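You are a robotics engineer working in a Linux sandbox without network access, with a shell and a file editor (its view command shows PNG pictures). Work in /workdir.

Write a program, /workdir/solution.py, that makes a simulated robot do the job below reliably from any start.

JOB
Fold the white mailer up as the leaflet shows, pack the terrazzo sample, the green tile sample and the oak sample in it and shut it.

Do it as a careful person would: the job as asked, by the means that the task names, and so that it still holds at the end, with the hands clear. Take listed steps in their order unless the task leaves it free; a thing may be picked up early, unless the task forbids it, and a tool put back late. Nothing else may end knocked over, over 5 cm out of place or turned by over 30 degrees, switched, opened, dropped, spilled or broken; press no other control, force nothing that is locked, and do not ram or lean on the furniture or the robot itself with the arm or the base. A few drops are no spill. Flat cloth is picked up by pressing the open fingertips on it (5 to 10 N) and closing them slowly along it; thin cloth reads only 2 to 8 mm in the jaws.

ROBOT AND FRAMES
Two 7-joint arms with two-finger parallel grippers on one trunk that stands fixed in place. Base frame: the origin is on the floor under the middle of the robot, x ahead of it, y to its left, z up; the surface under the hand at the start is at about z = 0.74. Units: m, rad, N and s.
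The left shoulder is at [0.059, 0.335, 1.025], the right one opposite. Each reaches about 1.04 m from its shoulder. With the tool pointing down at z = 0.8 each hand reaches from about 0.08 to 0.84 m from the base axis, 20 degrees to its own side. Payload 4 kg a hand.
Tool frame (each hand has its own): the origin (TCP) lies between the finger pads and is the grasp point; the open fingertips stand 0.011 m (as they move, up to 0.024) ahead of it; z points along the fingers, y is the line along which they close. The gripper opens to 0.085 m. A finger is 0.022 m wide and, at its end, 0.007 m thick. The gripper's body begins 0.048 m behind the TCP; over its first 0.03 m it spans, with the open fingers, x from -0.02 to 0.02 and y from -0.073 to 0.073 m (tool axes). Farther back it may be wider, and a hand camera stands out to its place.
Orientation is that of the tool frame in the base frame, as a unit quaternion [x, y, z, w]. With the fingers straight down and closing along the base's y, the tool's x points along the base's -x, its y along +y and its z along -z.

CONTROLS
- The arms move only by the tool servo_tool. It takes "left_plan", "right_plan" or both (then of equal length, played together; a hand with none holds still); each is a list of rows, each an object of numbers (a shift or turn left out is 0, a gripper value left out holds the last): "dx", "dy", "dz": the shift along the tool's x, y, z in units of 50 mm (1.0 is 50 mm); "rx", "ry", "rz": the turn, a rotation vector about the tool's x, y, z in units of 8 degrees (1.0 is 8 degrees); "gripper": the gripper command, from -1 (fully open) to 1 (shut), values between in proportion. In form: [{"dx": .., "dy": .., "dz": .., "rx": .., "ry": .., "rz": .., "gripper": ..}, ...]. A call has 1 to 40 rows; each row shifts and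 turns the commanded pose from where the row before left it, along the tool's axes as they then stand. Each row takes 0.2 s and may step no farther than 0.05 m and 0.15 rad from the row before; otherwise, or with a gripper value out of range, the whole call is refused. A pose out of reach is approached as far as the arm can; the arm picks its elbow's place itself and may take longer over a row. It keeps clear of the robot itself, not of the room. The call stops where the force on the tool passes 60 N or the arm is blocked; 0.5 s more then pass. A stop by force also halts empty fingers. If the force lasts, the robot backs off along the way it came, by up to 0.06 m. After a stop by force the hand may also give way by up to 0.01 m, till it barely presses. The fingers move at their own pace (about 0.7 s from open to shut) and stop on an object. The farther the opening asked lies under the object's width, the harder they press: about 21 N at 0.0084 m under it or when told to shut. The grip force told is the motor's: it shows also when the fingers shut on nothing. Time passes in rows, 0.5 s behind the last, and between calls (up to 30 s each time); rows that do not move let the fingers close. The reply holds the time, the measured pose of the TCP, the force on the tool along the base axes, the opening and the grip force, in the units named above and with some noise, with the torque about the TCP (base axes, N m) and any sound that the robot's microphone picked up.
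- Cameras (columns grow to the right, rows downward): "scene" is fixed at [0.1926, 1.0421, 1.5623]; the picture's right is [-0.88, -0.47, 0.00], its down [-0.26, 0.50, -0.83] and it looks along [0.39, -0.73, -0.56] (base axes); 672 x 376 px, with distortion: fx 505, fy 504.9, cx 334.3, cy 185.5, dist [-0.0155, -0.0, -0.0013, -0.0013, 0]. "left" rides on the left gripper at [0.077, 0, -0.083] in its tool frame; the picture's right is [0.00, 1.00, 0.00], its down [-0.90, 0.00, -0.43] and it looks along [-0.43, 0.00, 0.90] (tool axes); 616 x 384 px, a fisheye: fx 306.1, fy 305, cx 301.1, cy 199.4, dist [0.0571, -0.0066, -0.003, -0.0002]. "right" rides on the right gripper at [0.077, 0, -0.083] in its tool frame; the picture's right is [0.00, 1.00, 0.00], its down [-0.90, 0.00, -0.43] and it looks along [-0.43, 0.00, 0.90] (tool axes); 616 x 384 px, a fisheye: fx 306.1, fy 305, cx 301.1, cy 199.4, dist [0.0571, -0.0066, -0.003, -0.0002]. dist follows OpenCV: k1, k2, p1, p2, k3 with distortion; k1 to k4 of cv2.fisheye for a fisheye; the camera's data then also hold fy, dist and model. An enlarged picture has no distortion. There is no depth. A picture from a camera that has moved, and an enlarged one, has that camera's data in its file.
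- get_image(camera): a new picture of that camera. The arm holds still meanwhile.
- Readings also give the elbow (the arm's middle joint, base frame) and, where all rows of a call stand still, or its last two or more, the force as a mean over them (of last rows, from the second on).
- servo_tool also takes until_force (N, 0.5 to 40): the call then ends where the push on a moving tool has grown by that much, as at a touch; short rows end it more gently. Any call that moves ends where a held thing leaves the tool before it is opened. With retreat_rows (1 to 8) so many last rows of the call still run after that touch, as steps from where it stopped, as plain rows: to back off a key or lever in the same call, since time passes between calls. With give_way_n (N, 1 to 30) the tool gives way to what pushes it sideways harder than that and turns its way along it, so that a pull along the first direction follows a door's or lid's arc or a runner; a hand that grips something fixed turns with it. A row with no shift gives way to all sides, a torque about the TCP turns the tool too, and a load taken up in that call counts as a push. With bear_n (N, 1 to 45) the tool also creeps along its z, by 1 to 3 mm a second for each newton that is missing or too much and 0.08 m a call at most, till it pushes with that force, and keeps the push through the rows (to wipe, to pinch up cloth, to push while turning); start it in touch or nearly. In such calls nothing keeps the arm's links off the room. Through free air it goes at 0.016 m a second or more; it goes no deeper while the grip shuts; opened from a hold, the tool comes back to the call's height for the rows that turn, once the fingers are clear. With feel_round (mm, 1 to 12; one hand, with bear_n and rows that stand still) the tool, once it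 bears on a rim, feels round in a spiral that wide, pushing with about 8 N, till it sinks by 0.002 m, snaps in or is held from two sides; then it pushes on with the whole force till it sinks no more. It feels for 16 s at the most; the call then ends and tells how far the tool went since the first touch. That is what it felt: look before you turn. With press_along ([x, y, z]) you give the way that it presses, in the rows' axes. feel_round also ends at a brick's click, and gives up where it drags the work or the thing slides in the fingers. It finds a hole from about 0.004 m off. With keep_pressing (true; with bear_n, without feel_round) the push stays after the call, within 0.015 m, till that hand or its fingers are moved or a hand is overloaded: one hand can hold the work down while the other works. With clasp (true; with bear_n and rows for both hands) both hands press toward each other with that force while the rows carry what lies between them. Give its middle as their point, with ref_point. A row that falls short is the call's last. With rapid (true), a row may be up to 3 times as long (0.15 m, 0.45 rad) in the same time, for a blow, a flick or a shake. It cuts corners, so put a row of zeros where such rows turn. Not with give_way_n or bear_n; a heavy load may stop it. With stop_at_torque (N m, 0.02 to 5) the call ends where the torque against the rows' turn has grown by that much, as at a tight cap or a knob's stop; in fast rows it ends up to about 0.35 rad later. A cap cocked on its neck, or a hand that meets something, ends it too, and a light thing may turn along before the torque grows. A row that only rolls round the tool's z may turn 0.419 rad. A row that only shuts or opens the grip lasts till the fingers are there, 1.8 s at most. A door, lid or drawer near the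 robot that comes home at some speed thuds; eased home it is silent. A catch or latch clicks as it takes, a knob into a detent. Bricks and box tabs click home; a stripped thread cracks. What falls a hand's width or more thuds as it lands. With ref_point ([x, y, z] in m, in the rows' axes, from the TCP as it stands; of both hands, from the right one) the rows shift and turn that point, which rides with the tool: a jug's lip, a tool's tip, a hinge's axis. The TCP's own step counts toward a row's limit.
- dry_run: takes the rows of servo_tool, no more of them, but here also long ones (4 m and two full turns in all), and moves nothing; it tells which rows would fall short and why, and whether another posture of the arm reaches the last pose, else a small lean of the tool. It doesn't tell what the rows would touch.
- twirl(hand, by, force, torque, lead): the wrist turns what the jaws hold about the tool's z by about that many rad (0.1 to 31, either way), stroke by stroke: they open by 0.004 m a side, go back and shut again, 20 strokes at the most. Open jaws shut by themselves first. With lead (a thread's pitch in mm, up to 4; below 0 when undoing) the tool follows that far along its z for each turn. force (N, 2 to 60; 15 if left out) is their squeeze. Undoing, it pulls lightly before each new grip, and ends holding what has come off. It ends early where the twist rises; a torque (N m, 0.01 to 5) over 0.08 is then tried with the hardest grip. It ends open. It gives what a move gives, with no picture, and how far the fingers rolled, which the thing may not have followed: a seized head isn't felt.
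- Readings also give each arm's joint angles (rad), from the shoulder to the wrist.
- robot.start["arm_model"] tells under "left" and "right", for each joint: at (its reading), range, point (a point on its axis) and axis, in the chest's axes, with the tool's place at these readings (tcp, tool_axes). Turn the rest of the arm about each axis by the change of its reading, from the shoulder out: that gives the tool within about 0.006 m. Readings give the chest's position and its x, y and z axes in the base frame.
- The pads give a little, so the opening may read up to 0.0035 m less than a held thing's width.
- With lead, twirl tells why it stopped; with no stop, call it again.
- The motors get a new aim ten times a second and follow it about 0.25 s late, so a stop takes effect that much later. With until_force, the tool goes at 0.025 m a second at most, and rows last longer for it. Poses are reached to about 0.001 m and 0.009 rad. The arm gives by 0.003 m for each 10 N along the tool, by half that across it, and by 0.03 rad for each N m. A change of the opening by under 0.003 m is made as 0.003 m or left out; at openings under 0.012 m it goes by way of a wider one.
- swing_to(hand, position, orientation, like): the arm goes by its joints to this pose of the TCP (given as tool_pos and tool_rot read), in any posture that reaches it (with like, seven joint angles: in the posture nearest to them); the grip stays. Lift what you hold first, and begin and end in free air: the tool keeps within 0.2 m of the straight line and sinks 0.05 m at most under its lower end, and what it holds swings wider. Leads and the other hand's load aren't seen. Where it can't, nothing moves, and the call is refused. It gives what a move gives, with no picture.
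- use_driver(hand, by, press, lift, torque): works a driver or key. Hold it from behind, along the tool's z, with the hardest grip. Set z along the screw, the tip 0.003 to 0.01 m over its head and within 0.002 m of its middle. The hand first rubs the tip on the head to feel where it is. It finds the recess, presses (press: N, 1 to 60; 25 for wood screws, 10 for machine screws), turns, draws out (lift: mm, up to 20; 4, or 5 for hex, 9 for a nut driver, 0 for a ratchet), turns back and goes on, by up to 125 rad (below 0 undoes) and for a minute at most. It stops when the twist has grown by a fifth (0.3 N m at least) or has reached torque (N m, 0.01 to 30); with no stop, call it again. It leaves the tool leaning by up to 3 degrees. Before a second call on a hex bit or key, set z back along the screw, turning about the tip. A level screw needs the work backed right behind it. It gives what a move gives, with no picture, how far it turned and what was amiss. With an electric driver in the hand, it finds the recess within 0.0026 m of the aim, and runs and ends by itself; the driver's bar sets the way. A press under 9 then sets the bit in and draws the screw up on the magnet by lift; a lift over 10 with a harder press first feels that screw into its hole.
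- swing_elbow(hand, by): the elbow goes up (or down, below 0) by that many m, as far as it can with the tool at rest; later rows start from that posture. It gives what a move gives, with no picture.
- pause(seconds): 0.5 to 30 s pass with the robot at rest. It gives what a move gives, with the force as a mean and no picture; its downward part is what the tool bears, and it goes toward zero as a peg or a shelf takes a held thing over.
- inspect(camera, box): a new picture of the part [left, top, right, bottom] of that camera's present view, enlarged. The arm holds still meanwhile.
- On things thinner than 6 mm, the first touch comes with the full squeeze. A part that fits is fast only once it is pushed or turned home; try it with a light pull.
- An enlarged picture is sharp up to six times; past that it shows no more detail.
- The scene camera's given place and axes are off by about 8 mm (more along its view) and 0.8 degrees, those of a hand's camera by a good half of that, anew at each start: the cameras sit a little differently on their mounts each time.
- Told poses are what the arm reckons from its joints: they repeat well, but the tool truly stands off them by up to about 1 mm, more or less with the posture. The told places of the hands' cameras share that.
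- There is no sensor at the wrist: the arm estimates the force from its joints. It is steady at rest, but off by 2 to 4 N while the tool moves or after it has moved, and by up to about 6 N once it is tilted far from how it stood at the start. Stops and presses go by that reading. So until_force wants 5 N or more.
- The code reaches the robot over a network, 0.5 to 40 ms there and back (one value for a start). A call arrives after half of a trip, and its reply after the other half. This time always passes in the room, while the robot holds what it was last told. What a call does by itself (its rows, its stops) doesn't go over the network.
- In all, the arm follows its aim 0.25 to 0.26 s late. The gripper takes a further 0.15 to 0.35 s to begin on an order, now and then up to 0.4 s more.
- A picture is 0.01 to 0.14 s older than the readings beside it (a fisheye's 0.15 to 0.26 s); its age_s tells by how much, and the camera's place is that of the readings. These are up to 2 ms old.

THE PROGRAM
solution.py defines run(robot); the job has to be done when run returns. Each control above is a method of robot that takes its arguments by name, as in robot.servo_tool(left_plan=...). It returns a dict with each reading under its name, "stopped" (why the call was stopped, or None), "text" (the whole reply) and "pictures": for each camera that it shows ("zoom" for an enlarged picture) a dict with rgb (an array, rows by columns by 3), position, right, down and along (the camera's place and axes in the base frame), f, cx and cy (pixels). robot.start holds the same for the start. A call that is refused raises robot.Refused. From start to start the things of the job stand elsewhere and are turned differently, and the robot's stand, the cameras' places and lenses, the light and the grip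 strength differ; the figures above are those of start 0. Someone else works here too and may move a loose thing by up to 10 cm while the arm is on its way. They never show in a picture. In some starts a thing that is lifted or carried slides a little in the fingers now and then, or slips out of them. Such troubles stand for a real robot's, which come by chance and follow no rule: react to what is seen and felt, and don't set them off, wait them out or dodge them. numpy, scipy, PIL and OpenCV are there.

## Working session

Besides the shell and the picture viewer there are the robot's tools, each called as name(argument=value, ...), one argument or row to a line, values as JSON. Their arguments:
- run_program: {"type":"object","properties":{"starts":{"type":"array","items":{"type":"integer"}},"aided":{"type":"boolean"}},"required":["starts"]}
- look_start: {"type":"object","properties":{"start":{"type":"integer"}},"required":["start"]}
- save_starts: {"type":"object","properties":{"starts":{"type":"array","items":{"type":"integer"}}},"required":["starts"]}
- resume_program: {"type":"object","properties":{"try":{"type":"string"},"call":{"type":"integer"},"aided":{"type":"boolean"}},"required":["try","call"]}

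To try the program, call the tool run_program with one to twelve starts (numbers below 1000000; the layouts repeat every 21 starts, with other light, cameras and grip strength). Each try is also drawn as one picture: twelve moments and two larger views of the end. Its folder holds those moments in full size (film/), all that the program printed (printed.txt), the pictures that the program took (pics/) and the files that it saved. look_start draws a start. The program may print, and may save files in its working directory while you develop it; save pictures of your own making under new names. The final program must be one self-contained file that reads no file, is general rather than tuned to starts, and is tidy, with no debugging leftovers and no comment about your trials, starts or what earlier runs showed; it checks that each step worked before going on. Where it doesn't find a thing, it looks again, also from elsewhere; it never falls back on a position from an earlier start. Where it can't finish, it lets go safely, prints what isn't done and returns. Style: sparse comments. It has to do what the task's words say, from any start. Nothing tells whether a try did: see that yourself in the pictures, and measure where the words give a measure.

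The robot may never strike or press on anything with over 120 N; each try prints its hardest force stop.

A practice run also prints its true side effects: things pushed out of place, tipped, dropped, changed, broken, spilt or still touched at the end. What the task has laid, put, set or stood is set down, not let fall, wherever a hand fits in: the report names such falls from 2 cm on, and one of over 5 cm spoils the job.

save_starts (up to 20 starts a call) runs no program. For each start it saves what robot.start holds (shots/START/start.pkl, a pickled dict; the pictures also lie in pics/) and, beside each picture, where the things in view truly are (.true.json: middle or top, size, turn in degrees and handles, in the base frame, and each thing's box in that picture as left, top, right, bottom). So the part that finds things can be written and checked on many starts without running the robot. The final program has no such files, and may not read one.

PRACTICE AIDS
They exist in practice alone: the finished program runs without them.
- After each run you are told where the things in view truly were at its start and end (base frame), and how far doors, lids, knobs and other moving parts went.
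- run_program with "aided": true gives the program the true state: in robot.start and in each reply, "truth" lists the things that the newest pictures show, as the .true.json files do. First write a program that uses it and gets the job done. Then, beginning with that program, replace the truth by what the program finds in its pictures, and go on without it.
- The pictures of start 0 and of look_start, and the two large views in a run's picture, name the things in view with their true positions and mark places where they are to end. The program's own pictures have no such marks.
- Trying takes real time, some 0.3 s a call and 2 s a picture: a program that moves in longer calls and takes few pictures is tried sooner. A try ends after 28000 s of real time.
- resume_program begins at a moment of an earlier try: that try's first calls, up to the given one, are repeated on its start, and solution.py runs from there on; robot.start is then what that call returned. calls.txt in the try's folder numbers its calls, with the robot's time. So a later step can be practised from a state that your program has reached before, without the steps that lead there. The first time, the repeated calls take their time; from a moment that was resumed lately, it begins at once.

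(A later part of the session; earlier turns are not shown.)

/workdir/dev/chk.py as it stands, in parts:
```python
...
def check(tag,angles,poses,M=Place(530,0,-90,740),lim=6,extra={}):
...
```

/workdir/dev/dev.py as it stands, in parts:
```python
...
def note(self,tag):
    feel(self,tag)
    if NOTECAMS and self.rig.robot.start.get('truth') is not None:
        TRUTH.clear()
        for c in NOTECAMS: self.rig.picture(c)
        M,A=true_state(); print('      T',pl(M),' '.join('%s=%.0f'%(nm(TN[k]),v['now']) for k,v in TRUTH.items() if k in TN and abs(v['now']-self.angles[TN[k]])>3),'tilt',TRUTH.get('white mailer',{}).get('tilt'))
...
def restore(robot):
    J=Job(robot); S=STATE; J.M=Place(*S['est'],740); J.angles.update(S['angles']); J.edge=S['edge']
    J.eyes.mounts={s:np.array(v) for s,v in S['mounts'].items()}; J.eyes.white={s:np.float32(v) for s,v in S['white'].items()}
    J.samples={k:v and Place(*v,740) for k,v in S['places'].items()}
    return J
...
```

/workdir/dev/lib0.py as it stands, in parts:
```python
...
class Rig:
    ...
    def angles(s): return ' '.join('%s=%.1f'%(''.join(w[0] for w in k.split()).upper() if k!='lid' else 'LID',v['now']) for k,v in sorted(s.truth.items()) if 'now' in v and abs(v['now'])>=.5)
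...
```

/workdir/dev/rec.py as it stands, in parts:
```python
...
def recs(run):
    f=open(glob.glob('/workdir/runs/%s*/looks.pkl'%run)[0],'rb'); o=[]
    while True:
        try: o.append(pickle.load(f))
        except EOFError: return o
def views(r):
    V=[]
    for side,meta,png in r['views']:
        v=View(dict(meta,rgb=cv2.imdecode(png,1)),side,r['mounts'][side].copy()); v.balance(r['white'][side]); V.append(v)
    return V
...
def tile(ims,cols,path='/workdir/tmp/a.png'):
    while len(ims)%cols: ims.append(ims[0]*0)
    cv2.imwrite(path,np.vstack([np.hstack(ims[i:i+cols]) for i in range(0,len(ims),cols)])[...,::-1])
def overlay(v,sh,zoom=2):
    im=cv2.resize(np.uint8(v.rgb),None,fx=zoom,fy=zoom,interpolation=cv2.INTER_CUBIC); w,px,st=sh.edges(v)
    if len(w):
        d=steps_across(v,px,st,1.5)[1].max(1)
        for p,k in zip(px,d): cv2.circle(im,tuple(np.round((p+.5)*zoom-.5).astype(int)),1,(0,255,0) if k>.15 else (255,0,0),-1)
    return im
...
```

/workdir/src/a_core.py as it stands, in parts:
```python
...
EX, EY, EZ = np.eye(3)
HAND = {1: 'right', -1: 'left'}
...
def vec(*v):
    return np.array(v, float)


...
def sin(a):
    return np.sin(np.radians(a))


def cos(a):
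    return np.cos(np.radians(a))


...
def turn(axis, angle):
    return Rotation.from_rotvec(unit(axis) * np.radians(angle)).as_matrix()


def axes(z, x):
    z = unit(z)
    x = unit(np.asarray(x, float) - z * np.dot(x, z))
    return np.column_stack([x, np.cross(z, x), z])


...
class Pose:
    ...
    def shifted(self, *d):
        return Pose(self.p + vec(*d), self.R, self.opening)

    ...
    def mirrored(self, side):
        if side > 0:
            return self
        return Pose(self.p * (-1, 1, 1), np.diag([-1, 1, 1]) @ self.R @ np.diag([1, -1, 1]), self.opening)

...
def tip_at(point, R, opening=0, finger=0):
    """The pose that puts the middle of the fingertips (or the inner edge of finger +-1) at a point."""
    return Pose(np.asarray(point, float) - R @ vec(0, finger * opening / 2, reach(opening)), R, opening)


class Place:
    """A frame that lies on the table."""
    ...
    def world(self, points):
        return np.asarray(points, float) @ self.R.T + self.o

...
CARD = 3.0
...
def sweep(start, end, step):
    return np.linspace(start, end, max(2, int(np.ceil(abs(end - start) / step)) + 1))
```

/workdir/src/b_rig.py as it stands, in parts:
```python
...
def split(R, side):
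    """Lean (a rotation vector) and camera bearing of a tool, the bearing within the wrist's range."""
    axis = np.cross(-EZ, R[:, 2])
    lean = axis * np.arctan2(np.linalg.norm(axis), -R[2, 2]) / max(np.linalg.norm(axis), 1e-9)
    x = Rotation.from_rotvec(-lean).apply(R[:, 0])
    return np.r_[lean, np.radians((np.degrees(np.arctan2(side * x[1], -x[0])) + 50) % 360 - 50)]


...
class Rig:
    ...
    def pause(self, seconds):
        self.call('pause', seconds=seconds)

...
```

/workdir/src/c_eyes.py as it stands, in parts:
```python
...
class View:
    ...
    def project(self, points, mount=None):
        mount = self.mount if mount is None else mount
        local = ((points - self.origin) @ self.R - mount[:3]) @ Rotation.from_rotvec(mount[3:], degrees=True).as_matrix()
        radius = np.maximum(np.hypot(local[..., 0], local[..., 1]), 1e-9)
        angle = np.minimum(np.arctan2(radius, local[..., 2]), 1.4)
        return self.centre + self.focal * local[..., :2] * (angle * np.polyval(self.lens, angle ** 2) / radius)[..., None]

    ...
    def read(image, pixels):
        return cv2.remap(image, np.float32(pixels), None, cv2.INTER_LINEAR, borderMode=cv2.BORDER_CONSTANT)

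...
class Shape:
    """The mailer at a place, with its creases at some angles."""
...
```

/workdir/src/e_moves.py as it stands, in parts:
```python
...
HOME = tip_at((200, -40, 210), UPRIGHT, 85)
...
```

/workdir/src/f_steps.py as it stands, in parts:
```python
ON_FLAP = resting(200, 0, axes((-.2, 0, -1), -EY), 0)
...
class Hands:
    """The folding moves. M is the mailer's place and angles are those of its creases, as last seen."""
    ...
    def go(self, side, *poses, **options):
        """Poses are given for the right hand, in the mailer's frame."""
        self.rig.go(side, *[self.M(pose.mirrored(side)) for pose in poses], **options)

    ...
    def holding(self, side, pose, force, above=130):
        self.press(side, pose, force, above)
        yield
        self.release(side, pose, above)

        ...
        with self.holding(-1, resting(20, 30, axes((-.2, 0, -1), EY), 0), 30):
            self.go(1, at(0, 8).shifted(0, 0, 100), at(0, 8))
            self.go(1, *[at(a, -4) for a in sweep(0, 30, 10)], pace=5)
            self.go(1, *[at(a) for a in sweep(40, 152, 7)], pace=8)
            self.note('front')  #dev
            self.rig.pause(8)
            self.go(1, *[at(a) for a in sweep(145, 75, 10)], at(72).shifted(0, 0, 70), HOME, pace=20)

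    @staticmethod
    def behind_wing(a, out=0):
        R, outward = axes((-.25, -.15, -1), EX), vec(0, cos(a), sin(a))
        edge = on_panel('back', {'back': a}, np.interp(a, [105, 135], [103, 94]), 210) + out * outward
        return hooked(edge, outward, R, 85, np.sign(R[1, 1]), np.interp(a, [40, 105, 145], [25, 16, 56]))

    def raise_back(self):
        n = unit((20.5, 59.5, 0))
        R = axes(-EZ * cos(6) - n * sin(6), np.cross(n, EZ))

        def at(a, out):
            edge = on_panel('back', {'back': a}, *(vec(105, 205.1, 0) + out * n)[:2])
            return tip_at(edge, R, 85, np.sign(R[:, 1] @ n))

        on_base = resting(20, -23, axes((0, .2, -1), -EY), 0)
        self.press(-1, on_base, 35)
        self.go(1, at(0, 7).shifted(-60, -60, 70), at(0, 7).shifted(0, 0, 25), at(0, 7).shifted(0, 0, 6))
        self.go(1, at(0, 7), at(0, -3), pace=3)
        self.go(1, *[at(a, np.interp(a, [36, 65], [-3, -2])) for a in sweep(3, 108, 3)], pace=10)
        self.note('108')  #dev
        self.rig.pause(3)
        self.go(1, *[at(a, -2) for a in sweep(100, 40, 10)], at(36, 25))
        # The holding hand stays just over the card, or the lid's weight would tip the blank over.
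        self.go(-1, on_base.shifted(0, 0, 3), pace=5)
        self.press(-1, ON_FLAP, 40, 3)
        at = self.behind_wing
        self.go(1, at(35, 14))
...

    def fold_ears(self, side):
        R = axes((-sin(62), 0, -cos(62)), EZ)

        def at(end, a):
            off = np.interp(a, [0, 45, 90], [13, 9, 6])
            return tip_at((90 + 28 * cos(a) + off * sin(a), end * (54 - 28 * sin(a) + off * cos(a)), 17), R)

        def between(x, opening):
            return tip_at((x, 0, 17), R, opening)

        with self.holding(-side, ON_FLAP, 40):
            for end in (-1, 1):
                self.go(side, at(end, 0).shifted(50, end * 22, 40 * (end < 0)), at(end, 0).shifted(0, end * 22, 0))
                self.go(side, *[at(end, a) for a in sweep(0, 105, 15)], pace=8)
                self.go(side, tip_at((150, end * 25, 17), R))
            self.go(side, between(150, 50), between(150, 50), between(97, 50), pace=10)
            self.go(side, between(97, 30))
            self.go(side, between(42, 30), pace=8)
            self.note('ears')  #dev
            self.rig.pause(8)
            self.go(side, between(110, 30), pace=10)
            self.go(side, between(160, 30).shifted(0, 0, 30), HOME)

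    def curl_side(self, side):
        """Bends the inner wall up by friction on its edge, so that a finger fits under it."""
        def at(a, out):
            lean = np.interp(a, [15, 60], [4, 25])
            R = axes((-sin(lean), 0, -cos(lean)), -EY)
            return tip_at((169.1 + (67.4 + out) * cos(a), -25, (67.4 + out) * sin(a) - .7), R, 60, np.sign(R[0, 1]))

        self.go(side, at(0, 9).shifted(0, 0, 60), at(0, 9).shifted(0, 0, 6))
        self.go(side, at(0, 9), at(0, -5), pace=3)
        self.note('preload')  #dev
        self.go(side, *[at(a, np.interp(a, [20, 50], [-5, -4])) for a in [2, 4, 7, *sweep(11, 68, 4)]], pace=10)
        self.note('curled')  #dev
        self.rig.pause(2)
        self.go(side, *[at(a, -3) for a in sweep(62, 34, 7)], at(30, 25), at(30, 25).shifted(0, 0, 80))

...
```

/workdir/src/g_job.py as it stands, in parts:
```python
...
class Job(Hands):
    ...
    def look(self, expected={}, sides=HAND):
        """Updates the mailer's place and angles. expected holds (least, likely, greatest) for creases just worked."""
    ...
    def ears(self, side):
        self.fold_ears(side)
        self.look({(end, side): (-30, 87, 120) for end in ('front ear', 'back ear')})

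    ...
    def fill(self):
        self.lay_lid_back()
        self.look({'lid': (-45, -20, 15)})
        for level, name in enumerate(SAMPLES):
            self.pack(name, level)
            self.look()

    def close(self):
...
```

```bash
cd /workdir && python3 - <<'P'
s=open('src/f_steps.py').read()
a=s.index('    def fold_ears('); b=s.index('    def curl_side')
s=s[:a]+'''    @staticmethod
    def on_ear(end, a):
        """The push is low, or it would tip the wall inward and jam the ear on the base."""
        corner = vec(90, 53, 11.5) + turn(EZ, -a) @ vec(34, CARD / 2, 0)
        return tip_at((corner + (4, 11, 0)) * (1, end, 1), axes((-sin(52), 0, -cos(52)), -EY))

    def fold_ears(self, side, ends):
        at = self.on_ear
        with self.holding(-side, ON_FLAP, 40):
            for end in ends:
                start = at(end, 0).shifted(0, end * 24, 0)
                self.go(side, start.shifted(55, 0, 45), start.shifted(10, 0, 8), start)
                self.go(side, *[at(end, a) for a in sweep(0, 147, 8)], pace=8)
                self.note('ear')  #dev
                self.rig.pause(8)
                self.go(side, *[at(end, a) for a in sweep(140, 70, 14)], at(end, 70).shifted(60, 0, 45), pace=20)
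            self.go(side, HOME)

'''+s[b:]
open('src/f_steps.py','w').write(s)
s=open('src/g_job.py').read()
s=s.replace("self.fold_ears(side)","self.fold_ears(side, (-1, 1))")
open('src/g_job.py','w').write(s)
P
cd dev && cat > t16.py <<'P'
from chk import *
for end,nm_ in ((-1,'front ear'),(1,'back ear')):
  for a in (0,20,35,50,70,100,125,147):
    check('%d %d'%(end,a),{'front':86,'back':90,(nm_,1):a,**({('front ear',1):87} if end>0 else {})},{1:Hands.on_ear(end,a),-1:ON_FLAP.mirrored(-1)},Place(480,0,-90,740),lim=5)
P
python3 t16.py | sed 's/pad.1.innerL [-0-9.]*//g; s/pad.1.table [0-9]*//g; s/bk.1.innerL [-0-9.]*//g' | cut -c1-220
```

```text
-1 0 r[j4 121 j6 17 j7 163] pad+1/frontearR -0.4 bk+1/frontearR 2.6 pad-1/frontearR 0.2 pad-1/outerR 4.3 bk-1/frontearR 4.3 l[j4 109 j6 29 j7 148]     hands 296 arm 434
-1 20 r[j4 118 j6 19 j7 163] pad+1/frontearR 0.4 bk+1/frontearR 3.4 pad-1/frontearR 2.0 pad-1/outerR 3.5 l[j4 109 j6 29 j7 148]     hands 293 arm 431
-1 35 r[j4 117 j6 19 j7 163] pad+1/frontearR 0.4 bk+1/frontearR 3.3 pad-1/frontearR 2.9 pad-1/outerR 3.5 l[j4 109 j6 29 j7 148]     hands 288 arm 427
-1 50 r[j4 116 j6 19 j7 163] pad+1/frontearR 0.3 bk+1/frontearR 3.0 pad-1/frontearR 3.6 pad-1/outerR 3.5 l[j4 109 j6 29 j7 148]     hands 282 arm 421
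-1 70 r[j4 115 j6 19 j7 162] pad+1/frontearR 0.2 bk+1/frontearR 2.2 pad-1/frontearR 4.0 pad-1/outerR 3.5 l[j4 109 j6 29 j7 148]     hands 272 arm 412
-1 100 r[j4 115 j6 17 j7 161] pad+1/frontearR -1.5 bk+1/frontearR -1.4 pad-1/base 3.5 pad-1/frontearR -0.0 pad-1/outerR 3.5 l[j4 109 j6 29 j7 148]     hands 255 arm 397
-1 125 r[j4 116 j6 14 j7 160] pad+1/front 4.5 pad+1/frontearR -1.5 bk+1/frontearR -1.5 pad-1/base 3.5 pad-1/front 4.1 pad-1/frontearR -1.5 bk-1/frontearR -0.3 l[j4 109 j6 29 j7 148]     hands 243 arm 385
-1 147 r[j4 118 j6 11 j7 159] pad+1/front -1.5 pad+1/frontearR -1.5 bk+1/front -0.3 bk+1/frontearR -1.5 knk+1/front -1.2 knk+1/frontearR -1.4 pad-1/base 3.5 pad-1/front -1.5 pad-1/frontearR -1.5 bk-1/front -1.4 bk-1/fron
1 0 r[j4 95 j6 37 j7 164] pad+1/backearR 1.4 bk+1/backearR 4.9 pad-1/backearR 1.4 pad-1/outerR 4.3 bk-1/backearR 4.9 l[j4 109 j6 29 j7 147]     hands 296 arm 434
1 20 r[j4 97 j6 35 j7 163] pad+1/backearR 1.3 pad-1/backearR 2.7 pad-1/outerR 3.5 l[j4 109 j6 29 j7 147]     hands 293 arm 431
1 35 r[j4 99 j6 33 j7 162] pad+1/backearR 1.2 bk+1/backearR 4.7 pad-1/backearR 3.4 pad-1/outerR 3.5 l[j4 109 j6 29 j7 147]     hands 288 arm 427
1 50 r[j4 101 j6 32 j7 162] pad+1/backearR 0.9 bk+1/backearR 4.1 pad-1/backearR 4.0 pad-1/outerR 3.5 l[j4 109 j6 29 j7 147]     hands 282 arm 421
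1 70 r[j4 102 j6 30 j7 161] pad+1/backearR 0.5 bk+1/backearR 2.8 pad-1/backearR 4.2 pad-1/outerR 3.5 l[j4 109 j6 29 j7 147]     hands 272 arm 412
1 100 r[j4 103 j6 27 j7 160] pad+1/backearR -1.5 bk+1/backearR -1.5 pad-1/base 3.5 pad-1/backearR -0.1 pad-1/outerR 3.5 l[j4 109 j6 29 j7 147]     hands 255 arm 397
1 125 r[j4 102 j6 26 j7 159] pad+1/back 3.8 pad+1/backearR -1.5 bk+1/backearR -1.5 knk+1/backearR 4.2 pad-1/base 3.5 pad-1/back 3.8 pad-1/backearR -1.4 bk-1/backearR -0.7 body/wingR 2.8 l[j4 109 j6 29 j7 147]     hands 2
1 147 r[j4 100 j6 26 j7 159] pad+1/back -1.3 pad+1/backearR -1.5 bk+1/back -1.4 bk+1/backearR -1.5 knk+1/back -1.1 knk+1/backearR -1.5 knk+1/wingR -0.9 pad-1/base 3.5 pad-1/back -1.3 pad-1/backearR -1.4 bk-1/back -1.4 bk
```

```bash
cd /workdir && python3 - <<'P'
s=open('src/f_steps.py').read()
a=s.index('    @staticmethod\n    def on_ear('); b=s.index('    def curl_side')
s=s[:a]+'''    def fold_ears(self, side, ends):
        """The push is low, or it would tip the wall inward and jam the ear on the base."""
        R = axes((-sin(52), 0, -cos(52)), -EY)
        with self.holding(-side, ON_FLAP, 40):
            for end in ends:
                start, *way = (tip_at((x, end * y, 11.5), R) for x, y in (
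                    (128, 90), (128, 66), (124, 48), (112, 33), (97, 24), (80, 21), (66, 22.5)))
                self.go(side, start.shifted(55, 0, 45), start.shifted(10, 0, 8), start)
                self.go(side, *way, pace=6)
                self.note('ear')  #dev
                self.rig.pause(8)
                self.go(side, way[-2], way[-3].shifted(10, 0, 0), way[-3].shifted(70, 0, 45), pace=12)
            self.go(side, HOME)

'''+s[b:]
open('src/f_steps.py','w').write(s)
P
cd dev && cat > t16.py <<'P'
from chk import *
R = axes((-sin(52), 0, -cos(52)), -EY)
for end,nm_ in ((1,'back ear'),):
  for a,(x,y) in zip((0,30,60,88,125,147),((128, 66), (124, 48), (112, 33), (97, 24), (80, 21), (66, 22.5))):
    check('%d %d'%(end,a),{'front':86,'back':88,(nm_,1):a,**({('front ear',1):87} if end>0 else {})},{1:tip_at((x,end*y,11.5),R)},Place(480,0,-90,740),lim=3.4)
P
python3 t16.py | cut -c1-220; cd ..; cat > dev/x1.py <<'P'
def main(robot):
    J=restore(robot); J.angles.update({'back':82,'lid':0}); J.look()
    for step in J.ears, J.side:
        for side in HAND: step(side)
    J.fill(); J.close()
P
dev/b x1.py 134 041
```

```text
1 0 r[j4 95 j6 37 j7 164] pad+1/backearR 1.0 pad-1/backearR 1.3
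1 30 r[j4 99 j6 34 j7 163] pad+1/backearR 0.4 pad-1/backearR 2.6
1 60 r[j4 102 j6 30 j7 162] pad+1/backearR -0.9 bk+1/backearR 1.6 pad-1/backearR 2.6
1 88 r[j4 104 j6 27 j7 160] pad+1/backearR 0.2 bk+1/backearR 1.4
1 125 r[j4 105 j6 24 j7 159] pad+1/backearR -1.4 bk+1/backearR 1.7 pad-1/backearR 1.7
1 147 r[j4 105 j6 23 j7 158] pad+1/backearR -1.1 bk+1/backearR 2.7 pad-1/backearR 0.9
```

resume_program(
  try="runs/041_start8",
  call=134,
  aided=true,
)

```text
start 8: the program ran to its end; ended at 928 s after 362 calls; force stops 0; side effects: none; picture: runs/045_start8/film.png
truly, at the start (base frame, m): white mailer middle [0.545, 0.001, 0.741], turned -82.0 degrees; terrazzo sample middle [0.824, -0.17, 0.748], turned 51.0 degrees; white mailer inside top [0.549, 0.001, 0.743], turned -82.0 degrees; green tile sample middle [0.622, -0.301, 0.748], turned 170.0 degrees; oak sample middle [0.793, 0.312, 0.748], turned 171.0 degrees; white mailer right inner wall middle [0.575, -0.2, 0.741], turned to -0.0 degrees (shut 90.0, open 0.0); white mailer right wall top middle [0.569, -0.163, 0.741], turned to -0.0 degrees (shut 90.0, open 0.0); white mailer right front ear middle [0.478, -0.123, 0.741], turned to -0.0 degrees (shut 90.0, open 0.0); white mailer right outer wall middle [0.564, -0.126, 0.741], turned to -0.0 degrees (shut 90.0, open 0.0); white mailer left front ear middle [0.445, 0.1, 0.741], turned to -0.0 degrees (shut 90.0, open 0.0); white mailer left inner wall middle [0.516, 0.201, 0.741], turned to -0.0 degrees (shut 90.0, open 0.0); white mailer left wall top middle [0.521, 0.165, 0.741], turned to -0.0 degrees (shut 90.0, open 0.0); white mailer left outer wall middle [0.526, 0.127, 0.741], turned to -0.0 degrees (shut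 90.0, open 0.0); white mailer right back ear middle [0.645, -0.098, 0.741], turned to 0.0 degrees (shut 90.0, open 0.0); white mailer front wall middle [0.46, -0.012, 0.741], turned to -0.0 degrees (shut 90.0, open 0.0); white mailer left back ear middle [0.612, 0.124, 0.741], turned to 0.0 degrees (shut 90.0, open 0.0)
truly, at the end (base frame, m): white mailer left wall top middle [0.505, 0.086, 0.81], turned to 93.0 degrees (shut 90.0, open 0.0); white mailer right wall top middle [0.517, -0.094, 0.81], turned to 91.0 degrees (shut 90.0, open 0.0); white mailer left lid wing middle [0.508, 0.079, 0.783], turned to 88.1 degrees (shut 90.0, open 0.0); white mailer left outer wall middle [0.505, 0.09, 0.776], turned to 89.6 degrees (shut 90.0, open 0.0); white mailer right lid wing middle [0.518, -0.086, 0.783], turned to 88.3 degrees (shut 90.0, open 0.0); white mailer right outer wall middle [0.517, -0.097, 0.776], turned to 89.6 degrees (shut 90.0, open 0.0); white mailer left inner wall middle [0.506, 0.083, 0.777], turned to 87.4 degrees (shut 90.0, open 0.0); white mailer right inner wall middle [0.516, -0.09, 0.777], turned to 89.3 degrees (shut 90.0, open 0.0); white mailer lid middle [0.511, -0.004, 0.809], turned to 90.9 degrees (shut 90.0, open 0.0); white mailer tuck flap middle [0.462, -0.007, 0.776], turned to 88.8 degrees (shut 90.0, open 0.0); white mailer front wall middle [0.459, -0.007, 0.776], turned to 89.2 degrees (shut 90.0, open 0.0); white mailer back wall middle [0.562, -0.001, 0.776], turned to 91.1 degrees (shut 90.0, open 0.0)
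truly, parts that move: white mailer right inner wall turns from 90 (shut) to 0 (open) degrees: -0 at the start, -0 to 124.6 on the way, 89.3 at the end; white mailer right wall top turns from 90 (shut) to 0 (open) degrees: -0 at the start, -0.3 to 92 on the way, 91 at the end; white mailer right front ear turns from 90 (shut) to 0 (open) degrees: -0 at the start, -16.8 to 143.7 on the way, 89.5 at the end; white mailer right outer wall turns from 90 (shut) to 0 (open) degrees: -0 at the start, -0 to 90.4 on the way, 89.6 at the end; white mailer left front ear turns from 90 (shut) to 0 (open) degrees: -0 at the start, -16.8 to 147.6 on the way, 89.5 at the end; white mailer left inner wall turns from 90 (shut) to 0 (open) degrees: -0 at the start, -0 to 125.3 on the way, 87.4 at the end; white mailer left wall top turns from 90 (shut) to 0 (open) degrees: -0 at the start, -0.4 to 94.9 on the way, 93 at the end; white mailer left outer wall turns from 90 (shut) to 0 (open) degrees: -0 at the start, -1 to 90.4 on the way, 89.6 at the end
```

```bash
cd /workdir; cat $(ls -d runs/* | tail -1)/log.txt | sed 's/ j\[[^]]*\]//g' | cut -c1-190
```

```text
#143 273s LOOK 0.83 (505.6 -3.1 -86.0) err [ 0.6 -1.4  0.3] f=82 b=82 lid=2 fe=-16/-15 | true: 
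#147 286s ear | r [ 67.7 -22.6  10.7] o0 F[ 0  2 -2] | l [-200.     0.5    2.7] o0 F[-4 -5 45]
      T (504.8 -1.8 -86.3) feR=144 tilt 0
#153 305s ear | r [67.9 21.8 10.5] o0 F[ 0 -1  0] | l [-200.     0.5    2.7] o0 F[-4 -5 45]
      T (504.9 -1.8 -86.2) beR=143 feR=85 tilt 0
#169 330s LOOK 0.81 (505.5 -3.1 -85.9) err [ 0.5 -1.1  0.4] f=83 b=78 lid=2 fe=85/-15 be=85/-1 w=1/0 | true: 
#173 348s ear | r [201.2  -0.7   2.5] o0 F[ 2 -3 42] | l [-65.4 -22.5  12.9] o0 F[-3 -4  4]
      T (504.8 -1.8 -86.3) feL=148 tilt 0
#179 367s ear | r [201.1  -0.7   2.5] o0 F[ 2 -3 42] | l [-65.1  22.7  12.5] o0 F[-4 -5  4]
      T (504.8 -1.8 -86.3) beL=147 feL=87 tilt 0
#195 391s LOOK 0.77 (505.3 -3.1 -86.0) err [ 0.3 -1.1  0.3] f=82 b=77 lid=2 fe=85/87 be=85/87 w=2/0 | true: 
#199 407s preload | r [204.8 -25.7   2.1] o61 F[4 0 2] | l [-24.3  -8.4   3.1] o0 F[-2 -3 23]
      T (504.8 -1.8 -86.3)  tilt 0
#202 411s curled | r [167.9 -25.7  73.5] o61 F[ 4 -1  5] | l [-24.3  -8.4   3.1] o0 F[-2 -3 23]
      T (504.8 -1.8 -86.3) iR=55 tR=12 tilt 0
#213 422s LOOK 0.73 (505.4 -2.8 -86.0) err [ 0.6 -1.   0.3] f=83 b=77 lid=2 fe=85/87 be=84/87 o=1/0 t=-1/-1 i=28/-1 w=2/0 | true: 
#214 426s hook | r [203.7 -21.7  39.8] o48 F[-1  0 -1] | l [-23.8  -8.4   3.1] o0 F[-1 -3 23]
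      T (504.8 -1.8 -86.3) iR=24 tR=4 tilt 0
#217 428s 30 | r [165.3 -22.3  89.7] o48 F[ 1  1 -2] | l [-23.8  -8.4   3.1] o0 F[-1 -3 23]
      T (504.8 -1.8 -86.3) iR=40 tR=10 oR=19 tilt 0
#220 432s side | r [ 45.1 -22.2 129.9] o48 F[ 0  2 -1] | l [-23.8  -8.4   3.1] o0 F[-1 -3 23]
      T (504.8 -1.8 -86.3) iR=46 tR=12 oR=81 tilt 0
#235 451s LOOK 0.76 (505.6 -3.2 -85.9) err [ 0.8 -1.3  0.1] f=82 b=77 lid=2 fe=85/87 be=85/87 o=42/0 t=-1/-1 i=30/-1 w=2/0 | true: iR=24 tR=4
#244 485s straight | r [198.8 -40.8 211.3] o85 F[-1  2  0] | l [-199.1   -1.5    2.8] o0 F[-2 -4 30]
      T (504.2 -2.0 -86.4) iR=24 tR=4 front=88 back=83 tilt 0
   !! call 251 servo_tool stopped in row 3 (right hand): the held thing left the tool; the commanded pose is now the measured one []
#253 504s F36 | r [90.3 18.1 13.9] o9 F[ 2 -4 38] | l [-199.6   -1.7    2.4] o0 F[-2 -6 39]
      T (504.0 -2.2 -86.3) oR=90 iR=115 beR=90 tR=65 feR=90 back=82 front=87 tilt 0
   !! call 256 servo_tool None ['heard: click']
#256 505s F44 | r [90.4 18.2 12.1] o10 F[ 2 -3 43] | l [-199.6   -1.7    2.4] o0 F[-2 -6 39]
      T (504.0 -2.2 -86.3) oR=90 iR=98 beR=90 tR=82 feR=90 back=83 front=87 tilt 0
click True
#272 525s LOOK 0.60 (505.9 -3.8 -85.8) err [ 0.9 -1.8  0.5] f=89 b=88 lid=2 fe=85/87 be=85/86 o=91/0 t=92/-1 i=87/-1 w=2/0 | true: beR=89 feR=89
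#276 535s preload | r [25.9 -8.6  3.1] o0 F[ 1  2 23] | l [-205.6  -24.     2.3] o62 F[-6  0  5]
      T (505.0 -2.2 -86.3) feR=89 tilt 0
#279 539s curled | r [25.9 -8.6  3.1] o0 F[ 1  2 23] | l [-166.2  -24.2   72.6] o62 F[-4 -4  6]
      T (505.0 -2.2 -86.3) iL=68 feR=89 tL=6 tilt 0
#290 551s LOOK 0.65 (505.3 -4.0 -85.9) err [ 0.3 -1.8  0.3] f=78 b=88 lid=2 fe=85/88 be=85/86 o=91/0 t=92/-1 i=87/37 w=2/0 | true: front=88 feR=89 beR=89
#291 555s hook | r [25.7 -7.8  3.1] o0 F[ 1  2 23] | l [-197.1  -20.    44.3] o48 F[-2 -2  3]
      T (505.0 -2.2 -86.3) front=88 feR=89 tilt 0
#294 557s 30 | r [25.7 -7.8  3.1] o0 F[ 1  2 23] | l [-157.8  -20.3   90.7] o48 F[-3 -3  3]
      T (505.0 -2.2 -86.3) front=88 iL=54 feR=89 tL=7 oL=18 tilt 0
#297 561s side | r [25.7 -7.8  3.1] o0 F[ 1  2 23] | l [-38.8 -19.9 124.7] o48 F[-4 -3  4]
      T (505.0 -2.2 -86.2) front=88 iL=61 feR=89 tL=9 tilt 0
#312 580s LOOK 0.52 (505.4 -3.8 -85.8) err [ 0.4 -1.8  0.5] f=89 b=88 lid=2 fe=85/88 be=85/87 o=91/42 t=92/-1 i=87/38 w=2/0 | true: beR=89 feR=89
#320 609s F36 | r [ 86.7 -15.7  72.1] o0 F[ 0  1 11] | l [-90.3  18.1  13.6] o9 F[-4 -4 44]
      T (504.9 -2.1 -86.3) oL=90 iL=116 beL=90 tL=64 feR=90 tilt 0
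   !! call 323 servo_tool None ['heard: click']
#323 610s F44 | r [ 86.7 -15.7  72.1] o0 F[ 1  1 11] | l [-90.4  18.   11.2] o10 F[-6 -3 50]
      T (505.0 -2.0 -86.3) oL=90 iL=96 tL=85 feR=90 tilt 0
click True
#339 628s LOOK 0.51 (505.6 -4.3 -86.5) err [ 0.2 -1.3  0.2] f=90 b=89 lid=2 fe=85/88 be=85/86 o=91/91 t=93/92 i=87/87 w=2/0 | true: feR=89
#344 645s bent | r [ 51.5 147.8 163.6] o3 F[-2  2  2] | l [-85.4 -16.2  72. ] o0 F[ 0 -1 18]
      T (505.7 -3.0 -86.5) beL=90 lid=-41 tilt 0
#360 670s LOOK 0.59 (511.2 -4.0 -86.0) err [ 5.2 -1.   0.3] f=86 b=93 lid=-25 fe=84/88 be=85/87 o=90/91 t=93/92 i=87/87 w=2/0 | true: feR=89 t[ 736 -310  748   81    0] g[ 598 -368  748  170
   sample terrazzo 0.94 736.0 -312.0 81.0
#363 677s HOVER (511.2 -4.0 -86.0) err [ 5.4 -1.   0.4] f=86 b=93 lid=-25 fe=84/88 be=85/87 o=90/91 t=93/92 i=87/87 w=2/0 | true: feR=89 beR=89 t[ 736 -310  748   81    0] g[ 598 -368  748  
grip 52.0 25.3
   sample terrazzo 0.61 520.0 -304.0 94.5
held None 52.0
#368 685s HELD (511.2 -4.0 -86.0) err [ 5.4 -1.   0.4] f=86 b=93 lid=-25 fe=84/88 be=85/87 o=90/91 t=93/92 i=87/87 w=2/0 | true: feR=89 beR=89 t[ 522 -303  788   94    0] g[ 598 -368  748  1
#370 692s down | r [-1.4 -4.9 26. ] o52 F[-1 -1 -3] | l [-198.4  -45.1  209.2] o85 F[ 1 -1  2]
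      T (509.6 -1.6 -87.2) front=89 back=89 lid=-21 feR=89 beR=89 tilt 1
#384 706s LOOK 0.58 (512.8 -2.9 -86.8) err [ 0.7 -1.1  0.3] f=89 b=89 lid=-21 fe=84/88 be=85/87 o=90/91 t=93/93 i=87/87 w=1/0 | true: beR=89 feR=89 t[506  -4 751  95   0] g[ 598 -368  748  1
   sample green tile 0.88 600.0 -368.0 171.0
#387 710s HOVER (512.8 -2.9 -86.8) err [ 0.6 -1.1  0.2] f=89 b=89 lid=-21 fe=84/88 be=85/87 o=90/91 t=93/93 i=87/87 w=1/0 | true: beR=89 feR=89 t[506  -4 751  95   0] g[ 598 -368  748  170  
grip 50.4 24.0
   sample green tile 0.67 520.0 -304.0 90.0
held (array([301. ,  -9.9,   0. ]), np.float64(176.75478559530686)) 50.4
#392 719s HELD (512.8 -2.9 -86.8) err [ 0.6 -1.1  0.2] f=89 b=89 lid=-21 fe=84/88 be=85/87 o=90/91 t=93/93 i=87/87 w=1/0 | true: beR=89 feR=89 t[506  -4 751  95   0] g[ 520 -301  787   93   
#394 726s down | r [-2.  -4.5 27.8] o50 F[-1  0 -2] | l [-196.9  -45.3  209.1] o85 F[ 0 -3  2]
      T (512.2 -1.8 -87.0) feR=89 tilt 0
#408 739s LOOK 0.56 (513.2 -3.1 -86.7) err [ 0.3 -1.3  0.3] f=90 b=89 lid=-21 fe=84/88 be=85/86 o=90/91 t=93/93 i=87/87 w=1/0 | true: beR=89 feR=89 t[506  -4 751  95   0] g[507  -1 767  93  
   sample oak 0.85 732.0 316.0 174.0
#411 747s HOVER (513.2 -3.1 -86.7) err [ 0.4 -1.3  0.3] f=90 b=89 lid=-21 fe=84/88 be=85/86 o=90/91 t=93/93 i=87/87 w=1/0 | true: beR=89 feR=89 t[506  -4 751  95   0] g[507  -1 767  93   0] 
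grip 52.0 23.9
   sample oak 0.51 484.0 288.0 93.0
held None 52.0
#416 756s HELD (513.2 -3.1 -86.7) err [ 0.4 -1.3  0.3] f=90 b=89 lid=-21 fe=84/88 be=85/86 o=90/91 t=93/93 i=87/87 w=1/0 | true: beR=89 feR=89 t[506  -4 751  95   0] g[507  -1 767  93   0] o
#418 763s down | r [198.1 -41.7 211.3] o85 F[-1  1 -1] | l [ 2.4 -5.  41.7] o52 F[ 1 -3  1]
      T (512.8 -1.8 -87.0)  tilt 0
#432 778s LOOK 0.56 (513.4 -3.0 -86.7) err [ 0.6 -1.2  0.3] f=90 b=89 lid=-21 fe=85/88 be=85/85 o=91/91 t=93/93 i=87/87 w=1/-0 | true: beR=89 feR=89 t[506  -4 751  95   0] g[507  -1 767  93 
#434 784s pinched | r [115.6  75.2 128.8] o3 F[ 0  2 -1] | l [-114.8   74.8  128.5] o3 F[-1 -2  3]
      T (512.8 -1.6 -87.0)  tilt 0
#437 788s wings | r [ 79.1  17.4 134.8] o3 F[3 2 0] | l [-79.1  17.5 134. ] o3 F[-1 -1  2]
      T (511.6 -2.0 -86.6) wL=95 wR=94 lid=-3 tilt 0
#440 795s lowered | r [ 80.8 -18.1  92.4] o3 F[ 1 -2  2] | l [-80.4 -17.6  92.1] o3 F[-3  0  4]
      T (513.2 -3.0 -86.9) wL=91 wR=91 lid=44 tilt 0
#455 821s LOOK 0.31 (513.4 -5.0 -86.5) err [ 0.6 -1.8  0.3] f=90 b=91 lid=29 tuck=1 fe=84/88 be=85/86 o=91/90 t=93/94 i=87/87 w=87/87 | true: feR=89
#460 852s bent | r [ 54.2 -33.9 137.6] o3 F[-1 -1 -4] | l [-36.   61.4  45.8] o0 F[ 0 -2  0]
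      T (513.4 -4.0 -86.5) tuck=92 tilt 1
#472 877s LOOK 0.44 (511.8 -6.9 -86.1) err [ 0.8 -3.1  0.1] f=90 b=92 lid=27 tuck=51 fe=85/88 be=85/86 o=91/89 t=93/93 i=87/87 w=88/87 | true: 
#474 892s squeezed | r [ 11.7 -14.4 109.2] o48 F[ 0 -2  4] | l [-37.5  63.3  46.1] o0 F[ 3 -1  2]
      T (511.2 -3.8 -86.3) tuck=108 lid=45 tilt 0
#477 894s entered | r [ 12.3 -20.9  90.9] o48 F[-1  0  4] | l [-37.6  63.3  46. ] o0 F[ 3 -1  2]
      T (511.2 -3.8 -86.3) tuck=111 lid=59 feR=89 tilt 0
#481 899s pressed | r [ 12.1 -42.   70.9] o70 F[-1  1  4] | l [-37.6  63.4  46.1] o0 F[3 0 2]
      T (511.0 -3.8 -86.3) lid=90 tuck=89 feR=90 tilt 0
#496 928s LOOK 0.63 (511.6 -7.1 -86.1) err [ 0.6 -3.3  0.2] f=90 b=91 lid=84 tuck=91 fe=86/88 be=86/85 o=92/89 t=93/93 i=87/87 w=88/87 | true: lid=91
```

```bash
cd /workdir
cd dev && cat > t17.py <<'P'
from rec import *
R=recs(sys.argv[1]); ims=[]
for spec in sys.argv[2:]:
    c,ks=spec.split(':'); r=[r for r in R if r['call']==int(c)][0]; V=views(r)
    sh=Shape(Place(*r['est'],740),r['angles'])
    for k in ks:
        v=V[int(k)]; p=v.project(sh.place.world((0,10,50))); x,y=np.clip((p*2.4-(300,250)).astype(int),0,(616*2.4-601,384*2.4-501)).astype(int)
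        ims.append(overlay(v,sh,2.4)[y:y+500,x:x+600])
tile(ims,3)
P
python3 t17.py 045 360:03 455:03 496:03
```

```text
(no output)
```

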